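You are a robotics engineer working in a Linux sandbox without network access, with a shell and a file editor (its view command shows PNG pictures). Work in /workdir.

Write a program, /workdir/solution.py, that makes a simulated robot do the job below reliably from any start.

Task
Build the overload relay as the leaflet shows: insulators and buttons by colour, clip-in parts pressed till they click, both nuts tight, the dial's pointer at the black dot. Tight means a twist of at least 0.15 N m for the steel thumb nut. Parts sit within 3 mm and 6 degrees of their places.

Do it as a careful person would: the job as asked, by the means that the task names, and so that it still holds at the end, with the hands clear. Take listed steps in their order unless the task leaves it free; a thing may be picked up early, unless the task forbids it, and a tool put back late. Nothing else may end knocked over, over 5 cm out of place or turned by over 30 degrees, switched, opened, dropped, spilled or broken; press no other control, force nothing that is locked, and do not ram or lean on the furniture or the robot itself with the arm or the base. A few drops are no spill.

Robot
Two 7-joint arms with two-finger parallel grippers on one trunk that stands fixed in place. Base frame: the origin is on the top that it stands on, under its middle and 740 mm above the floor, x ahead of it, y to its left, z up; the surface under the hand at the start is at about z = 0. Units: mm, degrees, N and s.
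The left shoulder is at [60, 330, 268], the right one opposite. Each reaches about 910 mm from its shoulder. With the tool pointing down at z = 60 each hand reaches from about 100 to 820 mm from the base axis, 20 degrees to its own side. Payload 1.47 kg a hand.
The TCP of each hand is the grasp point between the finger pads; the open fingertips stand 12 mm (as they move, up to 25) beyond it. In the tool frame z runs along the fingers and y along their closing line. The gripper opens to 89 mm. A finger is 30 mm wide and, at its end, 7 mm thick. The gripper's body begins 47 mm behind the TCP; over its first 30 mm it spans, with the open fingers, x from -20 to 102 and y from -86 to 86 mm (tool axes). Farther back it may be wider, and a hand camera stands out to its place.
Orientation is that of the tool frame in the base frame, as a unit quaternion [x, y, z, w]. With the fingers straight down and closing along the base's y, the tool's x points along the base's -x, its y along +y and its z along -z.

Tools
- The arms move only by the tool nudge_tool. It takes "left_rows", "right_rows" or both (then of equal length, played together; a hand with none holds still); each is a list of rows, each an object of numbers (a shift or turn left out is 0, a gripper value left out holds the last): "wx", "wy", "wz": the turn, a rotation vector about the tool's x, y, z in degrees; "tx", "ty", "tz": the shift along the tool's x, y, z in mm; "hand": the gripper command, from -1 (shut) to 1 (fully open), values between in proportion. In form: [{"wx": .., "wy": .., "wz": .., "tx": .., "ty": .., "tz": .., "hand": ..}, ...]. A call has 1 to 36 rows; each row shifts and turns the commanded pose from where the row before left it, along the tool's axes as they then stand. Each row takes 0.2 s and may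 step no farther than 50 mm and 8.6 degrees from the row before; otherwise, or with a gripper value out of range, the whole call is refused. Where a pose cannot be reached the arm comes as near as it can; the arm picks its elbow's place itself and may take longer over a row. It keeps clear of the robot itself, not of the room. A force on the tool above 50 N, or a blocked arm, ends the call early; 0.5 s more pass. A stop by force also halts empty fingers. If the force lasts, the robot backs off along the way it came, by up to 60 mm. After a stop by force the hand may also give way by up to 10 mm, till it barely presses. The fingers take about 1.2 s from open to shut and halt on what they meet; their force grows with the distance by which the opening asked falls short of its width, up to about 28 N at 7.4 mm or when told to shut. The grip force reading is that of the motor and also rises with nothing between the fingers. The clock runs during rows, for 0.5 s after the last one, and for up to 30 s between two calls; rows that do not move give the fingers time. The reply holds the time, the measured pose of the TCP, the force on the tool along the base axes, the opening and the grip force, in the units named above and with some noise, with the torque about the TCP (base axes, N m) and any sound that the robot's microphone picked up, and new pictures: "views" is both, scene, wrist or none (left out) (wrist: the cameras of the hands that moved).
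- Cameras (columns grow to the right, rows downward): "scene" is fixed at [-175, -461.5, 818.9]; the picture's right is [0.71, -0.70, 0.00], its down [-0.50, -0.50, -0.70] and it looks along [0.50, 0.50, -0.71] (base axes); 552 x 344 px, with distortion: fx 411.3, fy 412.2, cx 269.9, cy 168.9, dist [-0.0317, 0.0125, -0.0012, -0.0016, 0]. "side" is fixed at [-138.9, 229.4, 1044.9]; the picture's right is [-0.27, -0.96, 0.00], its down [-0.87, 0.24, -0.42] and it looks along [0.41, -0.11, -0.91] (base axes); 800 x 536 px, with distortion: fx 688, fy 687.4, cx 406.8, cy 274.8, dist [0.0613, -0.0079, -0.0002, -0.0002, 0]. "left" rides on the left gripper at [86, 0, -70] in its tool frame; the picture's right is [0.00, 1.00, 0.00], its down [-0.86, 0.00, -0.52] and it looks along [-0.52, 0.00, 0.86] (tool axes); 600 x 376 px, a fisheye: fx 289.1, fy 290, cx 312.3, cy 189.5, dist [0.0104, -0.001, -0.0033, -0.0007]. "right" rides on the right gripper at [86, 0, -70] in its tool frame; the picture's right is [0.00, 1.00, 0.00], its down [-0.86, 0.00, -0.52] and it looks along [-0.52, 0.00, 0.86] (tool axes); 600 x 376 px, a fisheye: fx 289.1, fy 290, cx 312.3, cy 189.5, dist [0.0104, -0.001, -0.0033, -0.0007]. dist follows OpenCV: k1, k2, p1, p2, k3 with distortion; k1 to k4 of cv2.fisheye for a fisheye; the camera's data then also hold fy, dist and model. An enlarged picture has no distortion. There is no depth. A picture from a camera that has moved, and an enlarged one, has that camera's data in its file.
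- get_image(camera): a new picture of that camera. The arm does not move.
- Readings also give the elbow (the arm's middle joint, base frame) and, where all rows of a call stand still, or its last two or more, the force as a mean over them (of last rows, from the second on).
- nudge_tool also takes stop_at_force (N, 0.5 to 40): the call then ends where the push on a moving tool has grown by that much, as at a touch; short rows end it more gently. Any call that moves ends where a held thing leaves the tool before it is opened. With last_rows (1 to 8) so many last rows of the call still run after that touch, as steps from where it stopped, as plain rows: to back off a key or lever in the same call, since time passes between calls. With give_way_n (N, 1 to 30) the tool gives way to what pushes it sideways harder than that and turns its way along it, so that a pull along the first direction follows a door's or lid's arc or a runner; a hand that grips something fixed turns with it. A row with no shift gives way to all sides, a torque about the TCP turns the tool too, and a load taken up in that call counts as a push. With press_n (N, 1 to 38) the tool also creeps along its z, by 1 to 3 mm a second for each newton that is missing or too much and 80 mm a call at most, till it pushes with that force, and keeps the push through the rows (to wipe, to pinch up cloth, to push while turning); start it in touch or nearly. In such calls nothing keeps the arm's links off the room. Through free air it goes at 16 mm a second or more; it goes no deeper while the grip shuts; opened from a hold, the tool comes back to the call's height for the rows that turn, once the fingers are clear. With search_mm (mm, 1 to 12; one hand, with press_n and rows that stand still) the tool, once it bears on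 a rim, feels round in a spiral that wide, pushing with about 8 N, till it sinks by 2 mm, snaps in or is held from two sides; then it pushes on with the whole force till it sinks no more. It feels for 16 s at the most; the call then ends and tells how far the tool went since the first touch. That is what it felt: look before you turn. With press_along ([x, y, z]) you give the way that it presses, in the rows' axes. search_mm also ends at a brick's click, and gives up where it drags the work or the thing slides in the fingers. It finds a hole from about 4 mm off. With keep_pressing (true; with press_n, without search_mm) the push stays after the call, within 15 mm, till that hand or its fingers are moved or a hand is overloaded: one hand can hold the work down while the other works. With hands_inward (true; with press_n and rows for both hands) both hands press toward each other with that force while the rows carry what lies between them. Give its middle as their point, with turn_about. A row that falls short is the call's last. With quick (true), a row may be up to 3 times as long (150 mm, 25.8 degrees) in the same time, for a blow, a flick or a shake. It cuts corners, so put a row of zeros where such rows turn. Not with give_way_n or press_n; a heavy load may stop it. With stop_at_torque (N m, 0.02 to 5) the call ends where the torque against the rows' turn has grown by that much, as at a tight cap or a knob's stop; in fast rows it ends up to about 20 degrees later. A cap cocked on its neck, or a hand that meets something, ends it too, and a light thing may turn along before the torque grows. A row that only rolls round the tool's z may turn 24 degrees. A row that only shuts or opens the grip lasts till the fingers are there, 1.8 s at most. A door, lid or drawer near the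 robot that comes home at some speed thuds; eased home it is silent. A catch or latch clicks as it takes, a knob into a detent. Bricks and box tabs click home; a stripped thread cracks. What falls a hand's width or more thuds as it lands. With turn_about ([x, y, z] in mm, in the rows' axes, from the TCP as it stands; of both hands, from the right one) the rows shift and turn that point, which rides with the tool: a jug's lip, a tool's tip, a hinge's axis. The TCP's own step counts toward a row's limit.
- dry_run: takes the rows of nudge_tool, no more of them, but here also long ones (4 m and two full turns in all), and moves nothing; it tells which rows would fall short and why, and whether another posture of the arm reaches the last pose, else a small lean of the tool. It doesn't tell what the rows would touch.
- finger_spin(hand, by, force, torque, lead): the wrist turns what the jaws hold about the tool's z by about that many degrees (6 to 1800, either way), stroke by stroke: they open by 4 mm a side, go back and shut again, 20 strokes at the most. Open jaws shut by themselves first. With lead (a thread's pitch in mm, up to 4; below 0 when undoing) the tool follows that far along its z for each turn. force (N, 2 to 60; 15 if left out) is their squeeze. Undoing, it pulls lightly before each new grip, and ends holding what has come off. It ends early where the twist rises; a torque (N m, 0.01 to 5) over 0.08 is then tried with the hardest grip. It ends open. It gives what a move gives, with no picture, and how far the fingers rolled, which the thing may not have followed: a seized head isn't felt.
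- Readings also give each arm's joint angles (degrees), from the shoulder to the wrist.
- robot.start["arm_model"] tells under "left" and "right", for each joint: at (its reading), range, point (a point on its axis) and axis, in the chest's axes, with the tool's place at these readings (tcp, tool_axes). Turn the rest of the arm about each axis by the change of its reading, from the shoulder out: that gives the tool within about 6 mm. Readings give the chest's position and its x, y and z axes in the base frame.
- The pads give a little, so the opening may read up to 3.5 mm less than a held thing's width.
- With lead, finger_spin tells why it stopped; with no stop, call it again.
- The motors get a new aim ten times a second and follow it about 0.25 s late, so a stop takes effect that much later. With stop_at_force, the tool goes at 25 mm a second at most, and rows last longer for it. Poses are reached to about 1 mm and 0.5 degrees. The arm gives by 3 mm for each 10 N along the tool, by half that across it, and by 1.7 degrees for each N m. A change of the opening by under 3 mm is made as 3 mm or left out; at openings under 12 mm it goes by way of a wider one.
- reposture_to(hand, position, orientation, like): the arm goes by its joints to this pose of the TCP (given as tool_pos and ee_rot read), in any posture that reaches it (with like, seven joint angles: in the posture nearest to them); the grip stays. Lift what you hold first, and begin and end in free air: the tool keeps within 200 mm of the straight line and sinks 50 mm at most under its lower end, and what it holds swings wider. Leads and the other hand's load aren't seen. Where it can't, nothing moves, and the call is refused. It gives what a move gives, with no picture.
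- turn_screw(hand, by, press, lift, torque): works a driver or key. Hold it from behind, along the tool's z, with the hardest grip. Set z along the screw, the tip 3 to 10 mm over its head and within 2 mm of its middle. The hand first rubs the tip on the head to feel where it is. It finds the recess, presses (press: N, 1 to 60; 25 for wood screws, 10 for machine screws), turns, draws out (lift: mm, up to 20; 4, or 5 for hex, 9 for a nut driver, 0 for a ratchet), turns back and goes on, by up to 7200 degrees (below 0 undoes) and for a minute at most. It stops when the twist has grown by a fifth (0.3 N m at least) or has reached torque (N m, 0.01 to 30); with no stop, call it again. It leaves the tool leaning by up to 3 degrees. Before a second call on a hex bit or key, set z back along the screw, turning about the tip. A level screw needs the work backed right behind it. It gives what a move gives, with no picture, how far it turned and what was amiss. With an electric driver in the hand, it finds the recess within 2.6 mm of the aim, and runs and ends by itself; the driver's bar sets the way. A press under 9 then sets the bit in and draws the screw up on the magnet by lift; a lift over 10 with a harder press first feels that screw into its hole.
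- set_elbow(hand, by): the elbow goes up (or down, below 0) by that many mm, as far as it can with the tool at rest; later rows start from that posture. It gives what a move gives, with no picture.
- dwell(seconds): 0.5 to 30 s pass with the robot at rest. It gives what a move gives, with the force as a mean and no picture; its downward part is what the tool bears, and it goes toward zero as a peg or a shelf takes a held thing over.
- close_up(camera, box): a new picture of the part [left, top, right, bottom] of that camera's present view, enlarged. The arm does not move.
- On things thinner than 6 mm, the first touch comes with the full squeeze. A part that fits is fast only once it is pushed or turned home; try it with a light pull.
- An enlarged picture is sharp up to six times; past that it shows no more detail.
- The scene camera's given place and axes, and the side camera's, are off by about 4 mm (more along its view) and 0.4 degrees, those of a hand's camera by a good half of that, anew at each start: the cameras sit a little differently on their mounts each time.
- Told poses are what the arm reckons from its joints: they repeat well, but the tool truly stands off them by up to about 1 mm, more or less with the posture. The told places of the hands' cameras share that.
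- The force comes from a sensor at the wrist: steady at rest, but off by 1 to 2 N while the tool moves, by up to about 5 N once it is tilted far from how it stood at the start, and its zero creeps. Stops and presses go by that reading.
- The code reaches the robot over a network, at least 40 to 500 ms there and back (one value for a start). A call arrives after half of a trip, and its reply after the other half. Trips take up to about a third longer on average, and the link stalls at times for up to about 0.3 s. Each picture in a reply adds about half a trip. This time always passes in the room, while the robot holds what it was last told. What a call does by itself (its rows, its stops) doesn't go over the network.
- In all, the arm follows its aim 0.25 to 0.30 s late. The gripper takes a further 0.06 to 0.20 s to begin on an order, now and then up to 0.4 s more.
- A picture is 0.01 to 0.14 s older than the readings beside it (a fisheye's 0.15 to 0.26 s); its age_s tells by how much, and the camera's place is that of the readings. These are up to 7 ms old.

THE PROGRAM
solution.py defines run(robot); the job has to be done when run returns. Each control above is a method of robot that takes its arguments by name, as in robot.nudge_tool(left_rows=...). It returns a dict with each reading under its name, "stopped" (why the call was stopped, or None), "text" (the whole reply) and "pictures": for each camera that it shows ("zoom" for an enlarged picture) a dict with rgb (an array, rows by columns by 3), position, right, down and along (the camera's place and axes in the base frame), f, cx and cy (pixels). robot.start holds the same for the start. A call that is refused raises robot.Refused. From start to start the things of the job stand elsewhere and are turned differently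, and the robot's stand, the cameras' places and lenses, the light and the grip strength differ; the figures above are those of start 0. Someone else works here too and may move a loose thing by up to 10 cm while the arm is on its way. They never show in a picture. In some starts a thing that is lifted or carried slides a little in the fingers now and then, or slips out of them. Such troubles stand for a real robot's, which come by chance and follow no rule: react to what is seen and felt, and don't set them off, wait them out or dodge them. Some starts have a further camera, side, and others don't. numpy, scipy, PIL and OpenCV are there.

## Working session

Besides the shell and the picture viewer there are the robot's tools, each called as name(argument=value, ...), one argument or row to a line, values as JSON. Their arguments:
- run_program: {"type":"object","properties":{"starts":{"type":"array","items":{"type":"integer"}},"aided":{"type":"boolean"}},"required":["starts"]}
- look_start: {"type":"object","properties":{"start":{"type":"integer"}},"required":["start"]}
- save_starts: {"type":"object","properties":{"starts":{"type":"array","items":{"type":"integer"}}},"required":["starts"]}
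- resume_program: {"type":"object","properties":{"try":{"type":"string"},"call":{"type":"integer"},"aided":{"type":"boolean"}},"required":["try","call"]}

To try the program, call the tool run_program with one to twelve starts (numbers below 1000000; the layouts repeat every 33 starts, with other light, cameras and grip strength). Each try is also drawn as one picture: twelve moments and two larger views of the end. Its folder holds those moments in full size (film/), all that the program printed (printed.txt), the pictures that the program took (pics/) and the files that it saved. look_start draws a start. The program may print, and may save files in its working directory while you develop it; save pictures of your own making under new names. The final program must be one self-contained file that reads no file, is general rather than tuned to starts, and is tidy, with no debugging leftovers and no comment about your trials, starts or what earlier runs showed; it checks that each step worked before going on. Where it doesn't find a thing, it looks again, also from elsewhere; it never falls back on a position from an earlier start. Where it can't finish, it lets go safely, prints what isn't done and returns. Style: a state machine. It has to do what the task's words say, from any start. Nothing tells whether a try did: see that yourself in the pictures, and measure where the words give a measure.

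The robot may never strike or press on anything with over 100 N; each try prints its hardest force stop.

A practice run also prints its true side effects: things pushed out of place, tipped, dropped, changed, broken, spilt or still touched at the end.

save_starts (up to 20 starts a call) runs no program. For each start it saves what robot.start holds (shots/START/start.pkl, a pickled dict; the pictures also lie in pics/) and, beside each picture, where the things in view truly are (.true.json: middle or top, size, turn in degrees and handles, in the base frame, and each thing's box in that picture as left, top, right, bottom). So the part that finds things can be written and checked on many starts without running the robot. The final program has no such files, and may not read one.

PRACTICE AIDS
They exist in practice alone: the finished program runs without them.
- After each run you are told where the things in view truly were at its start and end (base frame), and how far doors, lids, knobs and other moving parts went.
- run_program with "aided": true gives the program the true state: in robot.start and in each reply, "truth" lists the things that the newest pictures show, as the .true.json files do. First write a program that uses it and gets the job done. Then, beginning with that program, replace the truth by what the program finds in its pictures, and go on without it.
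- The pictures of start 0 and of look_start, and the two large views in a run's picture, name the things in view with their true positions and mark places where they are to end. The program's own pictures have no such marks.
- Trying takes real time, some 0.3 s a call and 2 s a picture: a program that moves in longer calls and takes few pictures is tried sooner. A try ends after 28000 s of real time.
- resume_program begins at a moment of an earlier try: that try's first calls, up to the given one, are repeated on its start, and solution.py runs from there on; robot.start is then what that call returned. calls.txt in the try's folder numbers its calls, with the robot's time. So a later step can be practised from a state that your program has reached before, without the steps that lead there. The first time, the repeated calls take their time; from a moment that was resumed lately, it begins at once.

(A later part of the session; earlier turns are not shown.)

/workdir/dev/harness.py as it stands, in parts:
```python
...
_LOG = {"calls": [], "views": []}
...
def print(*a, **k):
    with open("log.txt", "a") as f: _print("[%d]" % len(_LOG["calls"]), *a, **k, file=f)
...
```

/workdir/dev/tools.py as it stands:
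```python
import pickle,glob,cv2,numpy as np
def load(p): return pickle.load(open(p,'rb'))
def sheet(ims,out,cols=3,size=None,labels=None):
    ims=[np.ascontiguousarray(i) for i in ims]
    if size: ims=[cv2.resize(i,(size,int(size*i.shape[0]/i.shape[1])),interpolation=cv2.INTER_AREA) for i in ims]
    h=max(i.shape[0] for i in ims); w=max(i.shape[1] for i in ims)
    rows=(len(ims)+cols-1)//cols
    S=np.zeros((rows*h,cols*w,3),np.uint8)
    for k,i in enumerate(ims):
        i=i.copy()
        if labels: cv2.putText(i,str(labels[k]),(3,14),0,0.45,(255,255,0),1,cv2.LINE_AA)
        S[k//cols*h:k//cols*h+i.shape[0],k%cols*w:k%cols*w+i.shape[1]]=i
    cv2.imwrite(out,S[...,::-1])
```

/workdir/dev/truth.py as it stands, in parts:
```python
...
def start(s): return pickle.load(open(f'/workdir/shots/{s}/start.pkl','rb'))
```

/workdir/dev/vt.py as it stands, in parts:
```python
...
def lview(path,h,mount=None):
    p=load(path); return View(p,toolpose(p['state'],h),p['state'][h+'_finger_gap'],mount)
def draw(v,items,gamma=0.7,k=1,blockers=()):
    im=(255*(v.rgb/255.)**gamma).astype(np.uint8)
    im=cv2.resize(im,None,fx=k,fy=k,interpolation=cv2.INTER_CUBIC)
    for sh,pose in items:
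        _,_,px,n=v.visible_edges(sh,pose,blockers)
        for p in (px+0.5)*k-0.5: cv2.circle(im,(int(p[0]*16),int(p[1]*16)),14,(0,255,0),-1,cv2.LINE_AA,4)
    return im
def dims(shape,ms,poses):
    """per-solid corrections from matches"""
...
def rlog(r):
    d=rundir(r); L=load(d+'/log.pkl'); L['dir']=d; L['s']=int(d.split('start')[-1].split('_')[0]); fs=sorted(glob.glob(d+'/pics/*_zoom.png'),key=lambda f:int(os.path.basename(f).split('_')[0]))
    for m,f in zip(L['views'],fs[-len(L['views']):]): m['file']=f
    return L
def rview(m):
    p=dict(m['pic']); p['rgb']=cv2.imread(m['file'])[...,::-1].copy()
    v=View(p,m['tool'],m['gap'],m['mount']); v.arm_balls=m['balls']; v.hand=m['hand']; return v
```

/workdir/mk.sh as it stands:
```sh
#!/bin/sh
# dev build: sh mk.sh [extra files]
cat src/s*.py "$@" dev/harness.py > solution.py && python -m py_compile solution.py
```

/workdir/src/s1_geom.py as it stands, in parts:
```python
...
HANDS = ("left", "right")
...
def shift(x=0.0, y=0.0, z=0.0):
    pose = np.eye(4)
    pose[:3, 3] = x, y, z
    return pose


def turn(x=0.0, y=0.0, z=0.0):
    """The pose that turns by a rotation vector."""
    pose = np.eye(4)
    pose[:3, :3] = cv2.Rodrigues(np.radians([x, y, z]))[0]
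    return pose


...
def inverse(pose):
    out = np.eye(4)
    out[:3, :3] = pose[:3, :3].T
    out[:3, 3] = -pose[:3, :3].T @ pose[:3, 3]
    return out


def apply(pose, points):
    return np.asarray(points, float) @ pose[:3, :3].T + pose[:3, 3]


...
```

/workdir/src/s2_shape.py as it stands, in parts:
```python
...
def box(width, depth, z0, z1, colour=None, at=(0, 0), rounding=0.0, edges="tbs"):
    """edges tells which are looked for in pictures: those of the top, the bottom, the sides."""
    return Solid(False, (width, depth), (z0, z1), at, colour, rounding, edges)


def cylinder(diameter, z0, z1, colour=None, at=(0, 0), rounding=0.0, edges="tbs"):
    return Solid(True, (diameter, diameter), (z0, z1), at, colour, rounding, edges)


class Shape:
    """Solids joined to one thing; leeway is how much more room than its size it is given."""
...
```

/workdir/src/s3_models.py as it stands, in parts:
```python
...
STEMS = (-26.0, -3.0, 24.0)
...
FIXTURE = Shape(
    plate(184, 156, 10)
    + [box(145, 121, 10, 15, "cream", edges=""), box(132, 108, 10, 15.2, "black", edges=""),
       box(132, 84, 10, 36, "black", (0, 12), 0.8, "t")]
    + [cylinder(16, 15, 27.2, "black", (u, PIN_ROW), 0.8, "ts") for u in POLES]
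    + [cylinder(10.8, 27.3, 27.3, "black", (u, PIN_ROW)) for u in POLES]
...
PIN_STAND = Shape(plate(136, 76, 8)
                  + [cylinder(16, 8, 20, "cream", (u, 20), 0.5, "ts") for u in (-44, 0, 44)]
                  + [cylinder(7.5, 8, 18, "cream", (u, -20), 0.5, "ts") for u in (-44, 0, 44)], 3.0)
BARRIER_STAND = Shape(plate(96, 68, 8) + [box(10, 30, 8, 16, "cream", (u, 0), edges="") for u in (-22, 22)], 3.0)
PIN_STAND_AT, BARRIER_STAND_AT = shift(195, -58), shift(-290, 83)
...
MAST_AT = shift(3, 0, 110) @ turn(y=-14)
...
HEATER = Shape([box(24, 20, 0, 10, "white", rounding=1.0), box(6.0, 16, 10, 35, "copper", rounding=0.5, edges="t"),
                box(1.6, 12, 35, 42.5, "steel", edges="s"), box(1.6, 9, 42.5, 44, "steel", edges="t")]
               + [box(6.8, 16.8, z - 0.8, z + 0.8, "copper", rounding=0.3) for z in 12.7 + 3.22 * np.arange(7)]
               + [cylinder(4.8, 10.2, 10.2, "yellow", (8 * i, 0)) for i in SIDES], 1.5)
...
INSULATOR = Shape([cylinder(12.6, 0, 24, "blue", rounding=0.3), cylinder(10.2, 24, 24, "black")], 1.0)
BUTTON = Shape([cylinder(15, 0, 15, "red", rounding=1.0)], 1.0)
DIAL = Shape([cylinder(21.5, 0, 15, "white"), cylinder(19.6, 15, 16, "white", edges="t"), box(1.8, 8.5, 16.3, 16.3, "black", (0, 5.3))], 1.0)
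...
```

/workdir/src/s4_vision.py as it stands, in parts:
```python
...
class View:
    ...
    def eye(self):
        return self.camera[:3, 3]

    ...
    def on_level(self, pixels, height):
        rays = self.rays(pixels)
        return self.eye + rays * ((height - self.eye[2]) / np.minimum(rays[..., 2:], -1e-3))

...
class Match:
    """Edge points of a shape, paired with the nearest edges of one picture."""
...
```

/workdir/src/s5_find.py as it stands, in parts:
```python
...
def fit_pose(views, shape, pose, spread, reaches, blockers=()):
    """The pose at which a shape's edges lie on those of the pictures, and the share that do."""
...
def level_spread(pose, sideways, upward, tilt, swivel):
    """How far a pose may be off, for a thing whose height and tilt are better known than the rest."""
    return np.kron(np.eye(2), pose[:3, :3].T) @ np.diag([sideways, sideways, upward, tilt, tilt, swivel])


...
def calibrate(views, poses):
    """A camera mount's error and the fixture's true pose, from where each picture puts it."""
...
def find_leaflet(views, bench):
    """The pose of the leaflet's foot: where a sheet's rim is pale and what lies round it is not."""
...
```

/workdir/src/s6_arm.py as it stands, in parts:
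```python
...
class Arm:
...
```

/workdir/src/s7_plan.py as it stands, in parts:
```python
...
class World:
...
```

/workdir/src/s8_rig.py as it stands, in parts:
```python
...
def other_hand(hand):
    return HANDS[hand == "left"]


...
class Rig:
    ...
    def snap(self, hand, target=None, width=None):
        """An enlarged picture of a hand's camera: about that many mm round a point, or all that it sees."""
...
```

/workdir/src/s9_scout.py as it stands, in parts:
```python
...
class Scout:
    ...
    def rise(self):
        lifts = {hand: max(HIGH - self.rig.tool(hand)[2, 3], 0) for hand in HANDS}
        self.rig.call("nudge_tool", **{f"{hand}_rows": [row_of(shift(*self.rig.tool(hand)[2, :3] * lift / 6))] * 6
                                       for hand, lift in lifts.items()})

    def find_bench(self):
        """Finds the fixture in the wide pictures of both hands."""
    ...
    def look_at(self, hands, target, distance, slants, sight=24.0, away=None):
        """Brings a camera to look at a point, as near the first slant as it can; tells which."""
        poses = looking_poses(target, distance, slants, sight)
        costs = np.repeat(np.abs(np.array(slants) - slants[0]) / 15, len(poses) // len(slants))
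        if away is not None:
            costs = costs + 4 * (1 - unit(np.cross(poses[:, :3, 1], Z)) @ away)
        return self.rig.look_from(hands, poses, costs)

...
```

View /tmp/a.png

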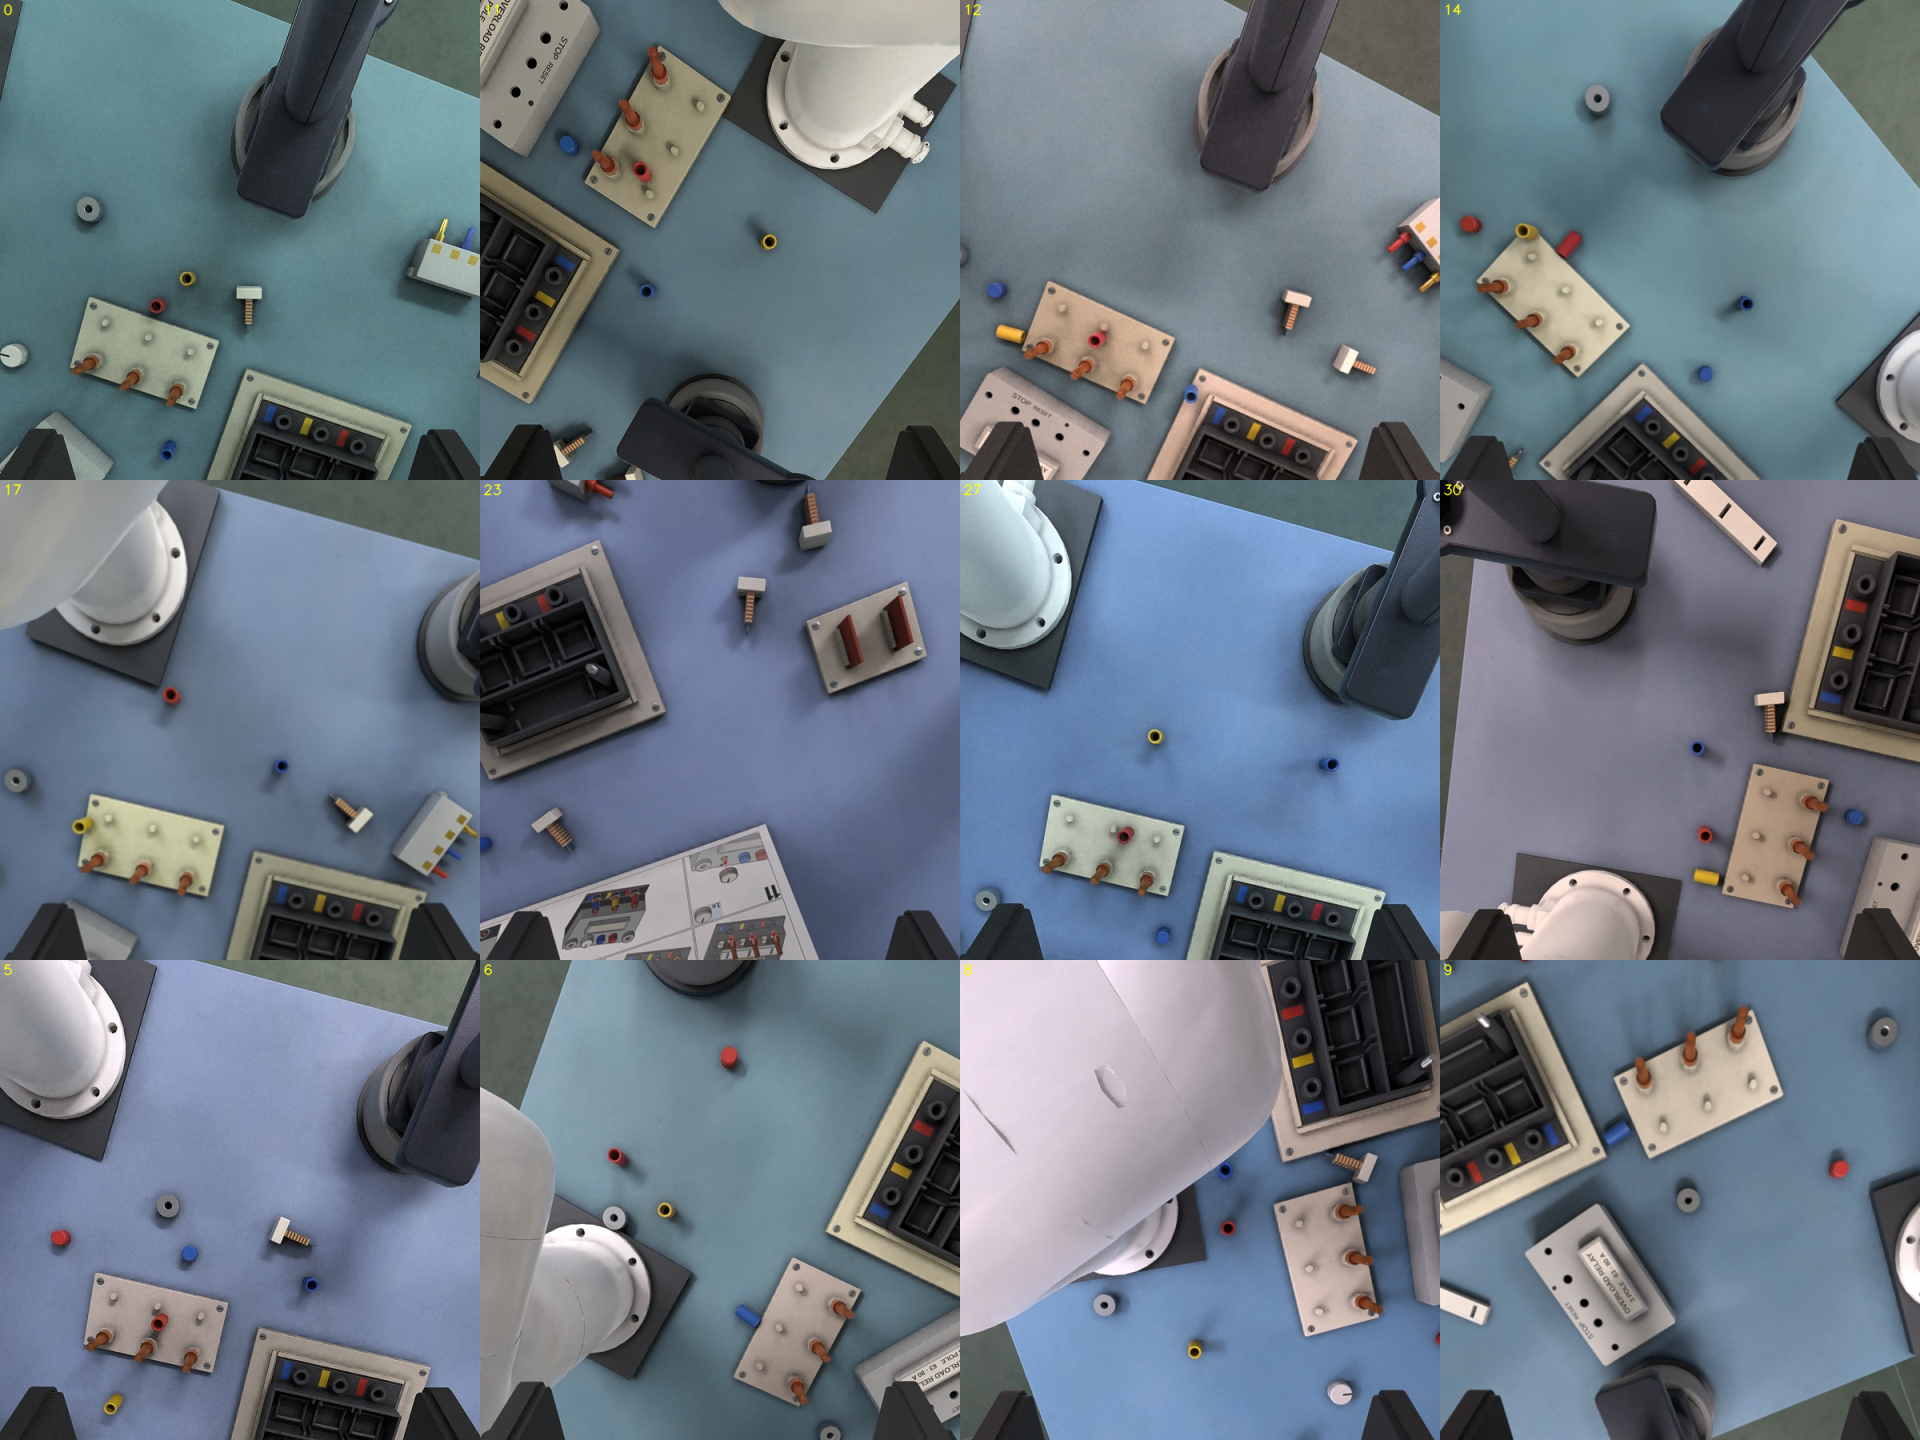

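```bash
cd /workdir && cat > dev/e5.py <<'EOF'
def run(robot):
    rig = Rig(robot); scout = Scout(rig)
    scout.rise(); scout.find_bench(); hand = scout.find_leaflet()
    scout.calibrate(hand); scout.calibrate(other_hand(hand))
    B = rig.world.bench
    T = {t['name']: np.array(t['centre']) for t in robot.start['truth']}
    def orbit(name, hand, p, dist, width, views):
        for slant, bearing in views:
            try:
                scout.look_at([hand], p, dist, (slant, slant - 8), 28.0, (B @ turn(z=bearing))[:3, 0])
                rig.snap(hand, p, width); _LOG['views'][-1]['by'] = name
            except Trouble as e: print(name, e)
    V = [(5, 90), (50, 90), (50, 180), (50, 270), (50, 0), (65, 225), (65, 315)]
    orbit('block', 'left', T['grey contact block'], 200, 115, V)
    orbit('bstand', 'left', apply(B @ BARRIER_STAND_AT, (0, 0, 15)), 200, 130, V[:5])
    orbit('heater', 'left', np.array([372., 216, 0]), 170, 60, V)
    orbit('housing', 'left', apply(B, (0, 5, 25)), 200, 150, [(3, 90), (25, 90), (25, 180), (25, 270), (25, 30)])
    orbit('pstand', 'right', apply(B @ PIN_STAND_AT, (0, 0, 15)), 220, 170, V[:5])
    orbit('inslying', 'right', T['blue insulator'], 200, 50, [(5, 90), (45, 90), (45, 270), (55, 100)])
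    orbit('ins', 'right', T['yellow insulator'], 170, 45, V[:5])
    orbit('mast', 'right', np.array([0., 0, 60]), 400, 380, [(50, 180), (40, 240), (60, 270), (70, 180)])
    orbit('foot', 'right', np.array([60., 330, 20]), 400, 300, [(50, 180), (50, 240)])
EOF
sh mk.sh dev/e5.py
```

```text
(no output)
```

run_program(
  starts=[9],
  aided=true,
)

```text
start 9: the program ran to its end; ended at 259 s after 183 calls; force stops 0; side effects: none; picture: runs/010_start9/film.png
truly, at the start (base frame, mm): red insulator middle [438.0, -31.0, 3.0], turned 72.0 degrees; yellow insulator middle [383.0, -190.0, 3.0], turned 121.0 degrees; blue insulator middle [272.0, -54.0, -3.0], turned 13.0 degrees; red phase barrier middle [386.0, 377.0, 16.0], turned -86.0 degrees; red phase barrier middle [389.0, 333.0, 16.0], turned -86.0 degrees; white trip bar middle [191.0, 173.0, -5.0], turned -133.0 degrees; grey relay cover middle [143.0, 9.0, 10.0], turned 13.0 degrees; bimetal heater middle [203.0, 292.0, 0.0], turned 173.0 degrees; copper pin middle [301.0, -94.0, 26.0], turned -86.0 degrees; bimetal heater middle [467.0, 31.0, 0.0], turned -100.0 degrees; copper pin middle [304.0, -138.0, 26.0], turned -86.0 degrees; bimetal heater middle [372.0, 216.0, 0.0], turned 106.0 degrees; copper pin middle [308.0, -182.0, 26.0], turned -86.0 degrees; grey contact block middle [296.0, 444.0, 3.0], turned -118.0 degrees; steel thumb nut middle [192.0, -96.0, -3.0], turned -142.0 degrees; steel thumb nut middle [270.0, -307.0, -3.0], turned -166.0 degrees
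truly, at the end (base frame, mm): red insulator middle [438.0, -31.0, 3.0], turned 72.0 degrees; yellow insulator middle [383.0, -190.0, 3.0], turned 121.0 degrees; blue insulator middle [272.0, -54.0, -3.0], turned 13.0 degrees; red phase barrier middle [386.0, 377.0, 16.0], turned -86.0 degrees; red phase barrier middle [389.0, 333.0, 16.0], turned -86.0 degrees; white trip bar middle [191.0, 173.0, -5.0], turned -133.0 degrees; grey relay cover middle [143.0, 9.0, 10.0], turned 13.0 degrees; bimetal heater middle [203.0, 292.0, 0.0], turned 173.0 degrees; copper pin middle [301.0, -94.0, 26.0], turned -86.0 degrees; bimetal heater middle [467.0, 31.0, 0.0], turned -100.0 degrees; copper pin middle [304.0, -138.0, 26.0], turned -86.0 degrees; bimetal heater middle [372.0, 216.0, 0.0], turned 106.0 degrees; copper pin middle [308.0, -182.0, 26.0], turned -86.0 degrees; grey contact block middle [296.0, 444.0, 3.0], turned -118.0 degrees; steel thumb nut middle [192.0, -96.0, -3.0], turned -142.0 degrees; steel thumb nut middle [270.0, -307.0, -3.0], turned -166.0 degrees
```

```bash
cd /workdir/dev && tail -8 ../runs/010*/log.txt | cut -c1-150; python -c "
from vt import *
L=rlog(10)
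vs=[m for m in L['views'] if m['by'] in('block','inslying')]+[m for m in L['views'] if m['by']=='bstand'][1:2]
sheet([draw(rview(m),[]) for m in vs],'/tmp/a.png',4,480,[m['by'] for m in vs])
"
```

```text
[21]   calib view 0.7350109 [ 3.6  1.8 -1.2] [ 48.  -6.   1. 132.  -4.  59. -29.]
[21] calib left [-0.37  3.49  3.15  0.29 -0.18  0.98] [328.08  59.61  -9.12] [  0.2   -0.   -86.82]
[27]   calib view 0.8288256 [-1.2 -0.2  2.1] [ 57.  10.   2. 113.  -5.  61. -38.]
[30]   calib view 0.84763634 [0.2 0.4 2.6] [  44.   17.    2.  104.   12.   71. -139.]
[33]   calib view 0.93093586 [ 0.1 -1.4  1.9] [ 62.  -5.   9. 138. -31.  43. -87.]
[36]   calib view 0.74577385 [0.7 0.7 2.5] [ 43.  -1.   8. 130.   6.  48. 127.]
[36] calib right [-1.44 -0.2   2.41 -0.14  0.17  0.02] [328.3   59.85  -9.39] [  0.11   0.06 -85.83]
[183] real 167 s, cpu 9 s, calls 183, pictures 55
```

View /tmp/a.png

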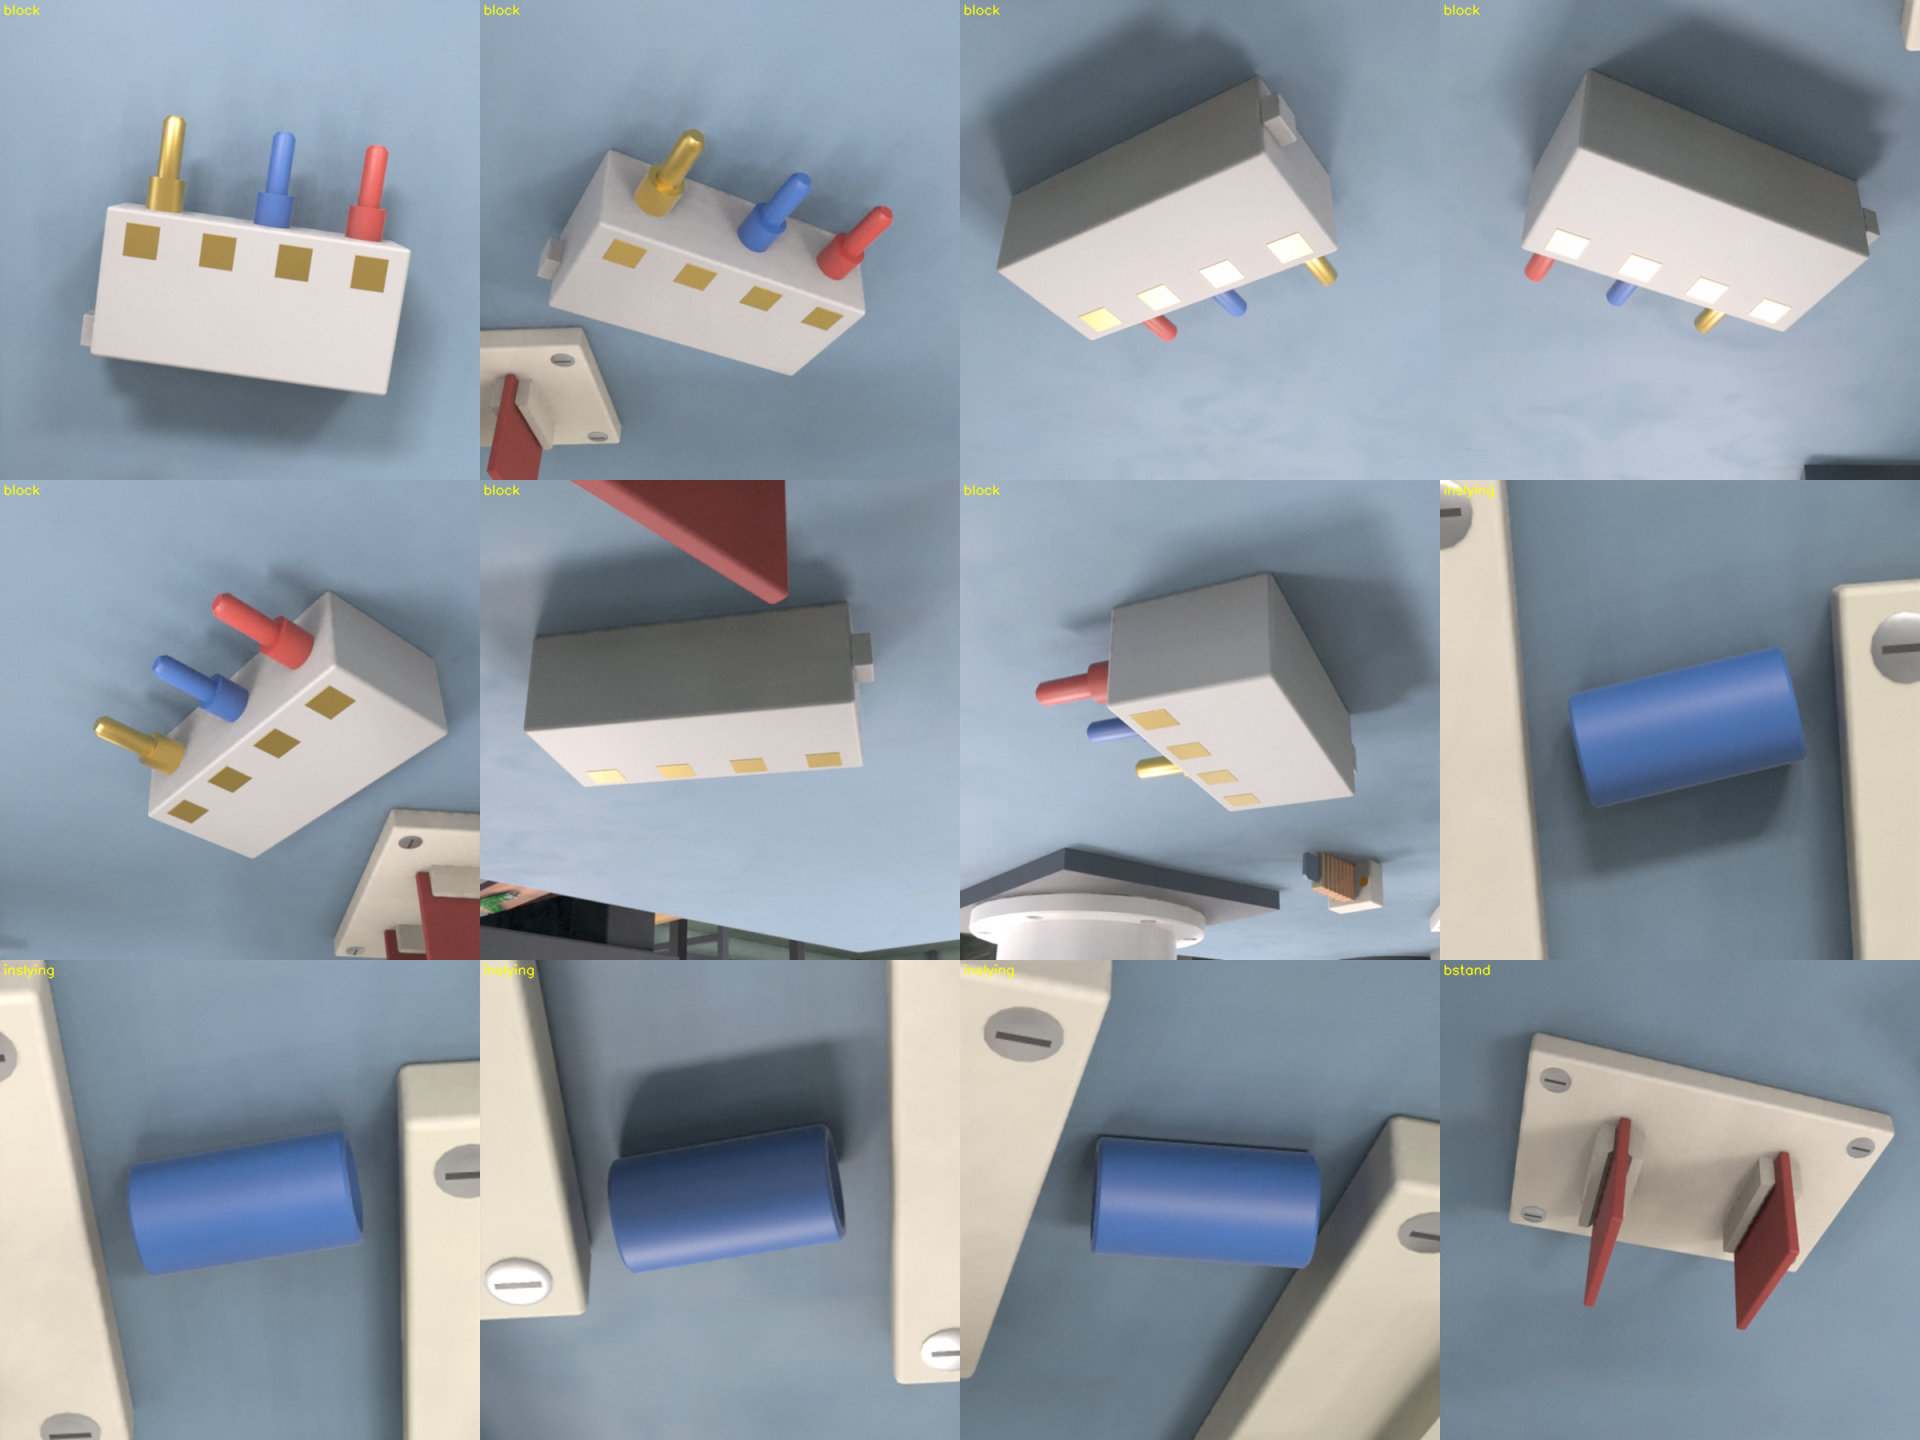

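```bash
cd /workdir/dev && cat >> vt.py <<'EOF'
def fitdims(vs,shape,pose,reaches=(5,3,2,1.2),sp=None,reach=1.5,out='/tmp/a.png',cols=4,size=480):
    pose,a=fit_pose(vs,shape,pose,level_spread(pose,5,3,.3,5) if sp is None else sp,reaches); print('agree',a)
    ps=[]
    for v in vs:
        S=np.zeros((6,2)); S[:3]=pose[:3,:3].T@v.camera[:3,:2]*0.5
        ps.append(fit_pose([v],shape,pose,S,(1,.7))[0])
    dims(shape,[Match(v,shape,p,(),reach) for v,p in zip(vs,ps)],ps)
    if out: sheet([draw(v,[(shape,p)]) for v,p in zip(vs,ps)],out,cols,size)
    return pose
EOF
cat > t9.py <<'EOF'
from vt import *
L=rlog(10); B=L['bench']
def V(n): return [rview(m) for m in L['views'] if m['by']==n]
BLOCK = Shape([box(72, 24, 0, 36, "grey", rounding=1.0), box(4, 6, 0, 9, "grey", (38, 0),0.3)]
              + [cylinder(9, 36, 45, colour, (u, 0), 0.2, "ts") for u, colour in zip(STEMS, ("red", "blue", "yellow"))]
              + [cylinder(5.6, 45, 59, colour, (u, 0), 1.5, "ts") for u, colour in zip(STEMS, ("red", "blue", "yellow"))]
              + [box(8,24.4,24,32,'brass',(u,0)) for u in (-27,-9,9,27)])
vs=V('block')
best=None
for yaw in range(0,360,15):
    P=shift(296,444,3)@turn(z=yaw)@turn(x=90)@shift(*-BLOCK.centre)
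    P,a=fit_pose(vs[:1],BLOCK,P,level_spread(P,5,.3,.3,8),(6,4,3,2,1))
    if best is None or a>best[0]: best=a,P
P=fitdims(vs,BLOCK,best[1],out=None); print((inverse(B)@P).round(2))
print('ins'); P=shift(383,-190,-9); P=fitdims(V('ins'),INSULATOR,P,(3,2,1),reach=.7,out=None); print((inverse(B)@P)[:3,3])
print('bstand'); P=fitdims(V('bstand'),BARRIER_STAND,B@BARRIER_STAND_AT,reach=4,out='/tmp/b.png',sp=level_spread(B,5,.01,.01,.2)); print((inverse(B)@P)[:3,3])
print('pstand'); P2=fitdims(V('pstand'),PIN_STAND,B@PIN_STAND_AT,reach=4,out='/tmp/c.png',sp=level_spread(B,5,.01,.01,.2)); print((inverse(B)@P2)[:3,3])
W=World({h:Arm(h,L['start']) for h in HANDS})
sheet([draw(v,[(BARRIER_STAND,P)]) for v in V('bstand')[:3:2]]+[draw(v,[(PIN_STAND,P2)]) for v in V('pstand')[:2]]+[draw(v,[]) for v in V('ins')[:2]]+[draw(v,[]) for v in V('mast')[:2]],'/tmp/a.png',4,480)
EOF
python t9.py
```

```text
agree 0.5485328
0 box grey size [72.04 23.96] z [-0.06 36.06] at [ 0.02 -0.03] n 796 good 0.73
1 box grey size [4.04 7.64] z [0.22 8.06] at [38.14 -0.27] n 113 good 0.51
2 cyl red size [8.98] z [35.95 43.9 ] at [-26.08   0.37] n 70 good 0.72
3 cyl blue size [8.98] z [36.04 43.97] at [-3.05  0.14] n 65 good 0.68
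4 cyl yellow size [9.12] z [35.98 43.92] at [24.02 -0.06] n 64 good 0.61
5 cyl red size [5.43] z [44.31 58.98] at [-26.09   0.33] n 95 good 0.74
6 cyl blue size [5.53] z [44.22 59.01] at [-3.07  0.26] n 93 good 0.82
7 cyl yellow size [5.43] z [44.73 59.06] at [24.01  0.05] n 93 good 0.75
8 box brass size [ 7.94 24.46] z [24.81 32.61] at [-27.     0.11] n 104 good 0.74
9 box brass size [ 7.9  24.43] z [24.86 32.69] at [-9.04  0.05] n 104 good 0.81
10 box brass size [ 7.9  24.42] z [24.94 32.82] at [8.95 0.04] n 104 good 0.76
11 box brass size [ 7.94 24.4 ] z [25.07 32.95] at [26.99  0.01] n 100 good 0.62
[[   0.84   -0.01   -0.55 -371.73]
 [  -0.55   -0.01   -0.84   22.66]
 [   0.      1.     -0.01   11.37]
 [   0.      0.      0.      1.  ]]
ins
agree 0.9003396
0 cyl blue size [12.81] z [ 0.13 23.83] at [ 0.02 -0.01] n 436 good 0.73
1 cyl black size [10.4] z [24.   24.04] at [ 0.08 -0.07] n 160 good 0.73
[253.2772441   36.47892811   0.25772747]
bstand
agree 0.46122876
0 box cream size [95.88 67.95] z [0.08 7.85] at [ 0.06 -0.  ] n 546 good 0.62
1 cyl grey size [7.59] z [8.2  8.17] at [-41.27 -26.75] n 50 good 0.52
2 cyl grey size [7.59] z [8.2  8.25] at [-40.8   27.18] n 50 good 0.56
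3 cyl grey size [7.39] z [8.2  7.93] at [ 40.89 -27.13] n 50 good 0.58
4 cyl grey size [7.65] z [8.2  8.01] at [41.08 26.87] n 50 good 0.50
[-289.99065329   81.37309267   -0.00334104]
pstand
agree 0.6472284
0 box cream size [136.06  76.09] z [0.12 7.93] at [ 0. -0.] n 719 good 0.94
1 cyl grey size [7.58] z [8.2  8.11] at [-61.05 -30.97] n 47 good 0.60
2 cyl grey size [7.57] z [8.2  8.12] at [-61.    31.14] n 50 good 0.62
3 cyl grey size [7.33] z [8.2  7.97] at [ 61.26 -31.  ] n 50 good 0.72
4 cyl grey size [7.64] z [8.2  8.22] at [61.07 30.96] n 40 good 0.58
5 cyl cream size [16.] z [ 8.03 19.22] at [-43.97  20.08] n 72 good 0.39
6 cyl cream size [15.9] z [ 7.99 19.53] at [ 0.07 20.05] n 72 good 0.40
7 cyl cream size [15.92] z [ 7.98 20.07] at [44.03 20.02] n 72 good 0.35
8 cyl cream size [7.02] z [ 7.96 16.4 ] at [-44.01 -19.91] n 52 good 0.49
9 cyl cream size [6.06] z [ 7.98 17.12] at [ -0.37 -20.37] n 55 good 0.31
10 cyl cream size [7.04] z [ 8.01 18.63] at [ 44.13 -19.97] n 51 good 0.29
[195.1714468  -57.86924162   0.00555882]
```

View /tmp/a.png

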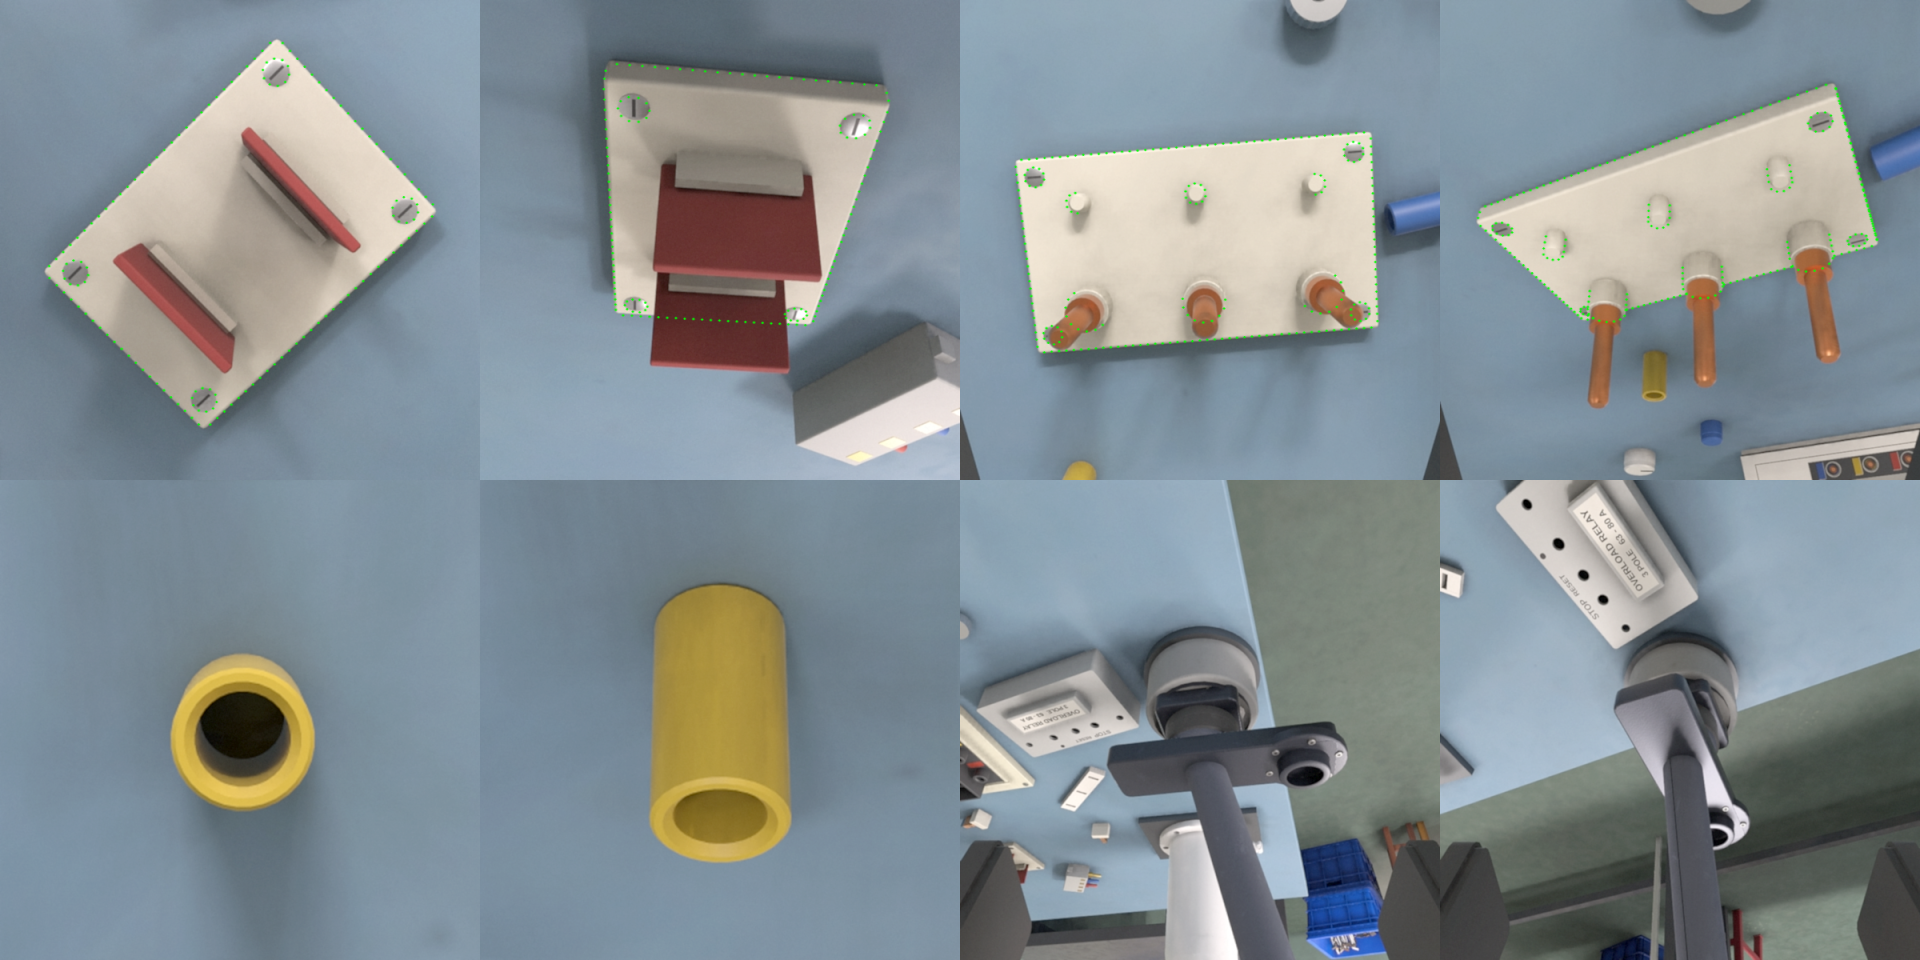

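```bash
cd /workdir/dev && cat > t9.py <<'EOF'
from vt import *
L=rlog(10); B=L['bench']
def V(n): return [rview(m) for m in L['views'] if m['by']==n]
ims=[]
vs=V('heater'); best=None
for yaw in range(0,360,10):
    P=shift(372,216,0)@turn(z=yaw)@turn(x=95)@shift(*-HEATER.centre)
    P,a=fit_pose(vs[:1],HEATER,P,level_spread(P,3,.3,.3,8),(3,2,1))
    if best is None or a>best[0]: best=a,P
P=fitdims(vs,HEATER,best[1],(1.5,1),sp=level_spread(best[1],2,2,2,2),reach=.8,out=None); print((inverse(B)@P).round(3))
ims+=[draw(v,[(HEATER,P)]) for v in vs[1:3]]
L1=rlog(7); B1=L1['bench']
def centre_of(vs,z):
    return np.mean([v.on_level(v.size/2,z) for v in vs],0)
vs=[lview(f'../runs/006_start1/btn_left{k}.pkl','left',L1['mounts']['left']) for k in range(3)]
def blob(v):
    m=(v.rgb[...,0]>1.2*v.rgb[...,1]); return np.argwhere(m).mean(0)[::-1]
P=shift(*vs[0].on_level(blob(vs[0]),B1[2,3]+7))@shift(z=-7); P=fitdims(vs,BUTTON,P,(3,2,1),sp=level_spread(P,3,.05,.01,.01),reach=1.2,out=None); ims+=[draw(v,[(BUTTON,P)]) for v in vs[1:3]]
vs=[lview(f'../runs/006_start1/dial_right{k}.pkl','right',L1['mounts']['right']) for k in range(4)]
def blob(v):
    m=(v.rgb[...,0]>.93*v.rgb[...,1]); return np.argwhere(m).mean(0)[::-1]
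P0=shift(*vs[0].on_level(blob(vs[0]),B1[2,3]+8))@shift(z=-8)
P=max((fit_pose(vs,DIAL,P0@turn(z=y),level_spread(P0,3,1,.01,10),(3,2,1)) for y in range(0,360,20)),key=lambda r:r[1])[0]
P=fitdims(vs,DIAL,P,(1,),reach=.8,out=None); print((inverse(B1)@P)[:3,3]); ims+=[draw(v,[(DIAL,P)]) for v in vs[1:2]]
MF=Shape([cylinder(104,-9,30),box(165,56,105,117,at=(-12,0))],5); M=Shape([cylinder(40,0,900)],5)
ims+=[draw(v,[(MF,np.eye(4)),(M,MAST_AT)]) for v in V('mast')[1:4]]
AF=Shape([box(160,130,-9,0,at=(-12,0)),cylinder(126,0,10),cylinder(92,10,150)],5)
ims+=[draw(v,[(AF,shift(60,330))]) for v in V('foot')]
ims+=[draw(v,[(FIXTURE,B)],.5) for v in V('housing')[:3:2]]
sheet(ims,'/tmp/a.png',4,480)
EOF
python t9.py
```

```text
agree 0.77994066
0 box white size [24.   20.23] z [-0.09  9.9 ] at [ 0.05 -0.12] n 374 good 0.61
1 box copper size [ 6.32 16.38] z [10.06 34.94] at [-0.27  0.08] n 40 good 0.85
2 box steel size [ 1.65 12.06] z [35.  42.5] at [-0.17  0.15] n 89 good 0.52
3 box steel size [1.34 8.81] z [42.5  44.06] at [-0.22  0.14] n 77 good 0.46
4 box copper size [ 6.64 16.68] z [11.8  13.59] at [-0.1  -0.01] n 194 good 0.53
5 box copper size [ 6.77 16.63] z [15.07 16.82] at [-0.06 -0.02] n 196 good 0.54
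6 box copper size [ 6.61 16.76] z [18.26 20.06] at [ 0.05 -0.08] n 202 good 0.53
7 box copper size [ 6.58 16.82] z [21.45 23.27] at [ 0.07 -0.07] n 216 good 0.55
8 box copper size [ 6.63 16.79] z [24.66 26.47] at [ 0.06 -0.03] n 222 good 0.51
9 box copper size [ 6.66 16.8 ] z [27.87 29.69] at [0.05 0.01] n 225 good 0.49
10 box copper size [ 6.71 16.74] z [31.08 32.89] at [0.05 0.04] n 226 good 0.50
11 cyl yellow size [4.79] z [10.2   9.99] at [-7.9  -0.27] n 25 good 0.84
12 cyl yellow size [4.89] z [10.2  10.16] at [ 8.05 -0.07] n 28 good 0.57
[[  -0.98    -0.028   -0.196 -148.726]
 [  -0.198    0.084    0.977   33.562]
 [  -0.011    0.996   -0.088   10.395]
 [   0.       0.       0.       1.   ]]/workdir/dev/t9.py:17: RuntimeWarning: Mean of empty slice.
  m=(v.rgb[...,0]>1.2*v.rgb[...,1]); return np.argwhere(m).mean(0)[::-1]
numpy/_core/_methods.py:136: RuntimeWarning: invalid value encountered in divide
  ret = um.true_divide(
Traceback (most recent call last):
  File "/workdir/dev/t9.py", line 18, in <module>
    P=shift(*vs[0].on_level(blob(vs[0]),B1[2,3]+7))@shift(z=-7); P=fitdims(vs,BUTTON,P,(3,2,1),sp=level_spread(P,3,.05,.01,.01),reach=1.2,out=None); ims+=[draw(v,[(BUTTON,P)]) for v in vs[1:3]]
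                                                                   ~~~~~~~^^^^^^^^^^^^^^^^^^^^^^^^^^^^^^^^^^^^^^^^^^^^^^^^^^^^^^^^^^^^^^^^^^^^^^^^^
  File "/workdir/dev/vt.py", line 48, in fitdims
    pose,a=fit_pose(vs,shape,pose,level_spread(pose,5,3,.3,5) if sp is None else sp,reaches); print('agree',a)
           ~~~~~~~~^^^^^^^^^^^^^^^^^^^^^^^^^^^^^^^^^^^^^^^^^^^^^^^^^^^^^^^^^^^^^^^^^^^^^^^^^
  File "/workdir/src/s5_find.py", line 69, in fit_pose
    matches = [Match(view, shape, moved(change), blockers, reach) for view in views]
               ~~~~~^^^^^^^^^^^^^^^^^^^^^^^^^^^^^^^^^^^^^^^^^^^^^
  File "/workdir/src/s4_vision.py", line 96, in __init__
    self.span = int(np.clip(np.ceil(reach * self.scale), 2, 50))
                ~~~^^^^^^^^^^^^^^^^^^^^^^^^^^^^^^^^^^^^^^^^^^^^^
ValueError: cannot convert float NaN to integer
```

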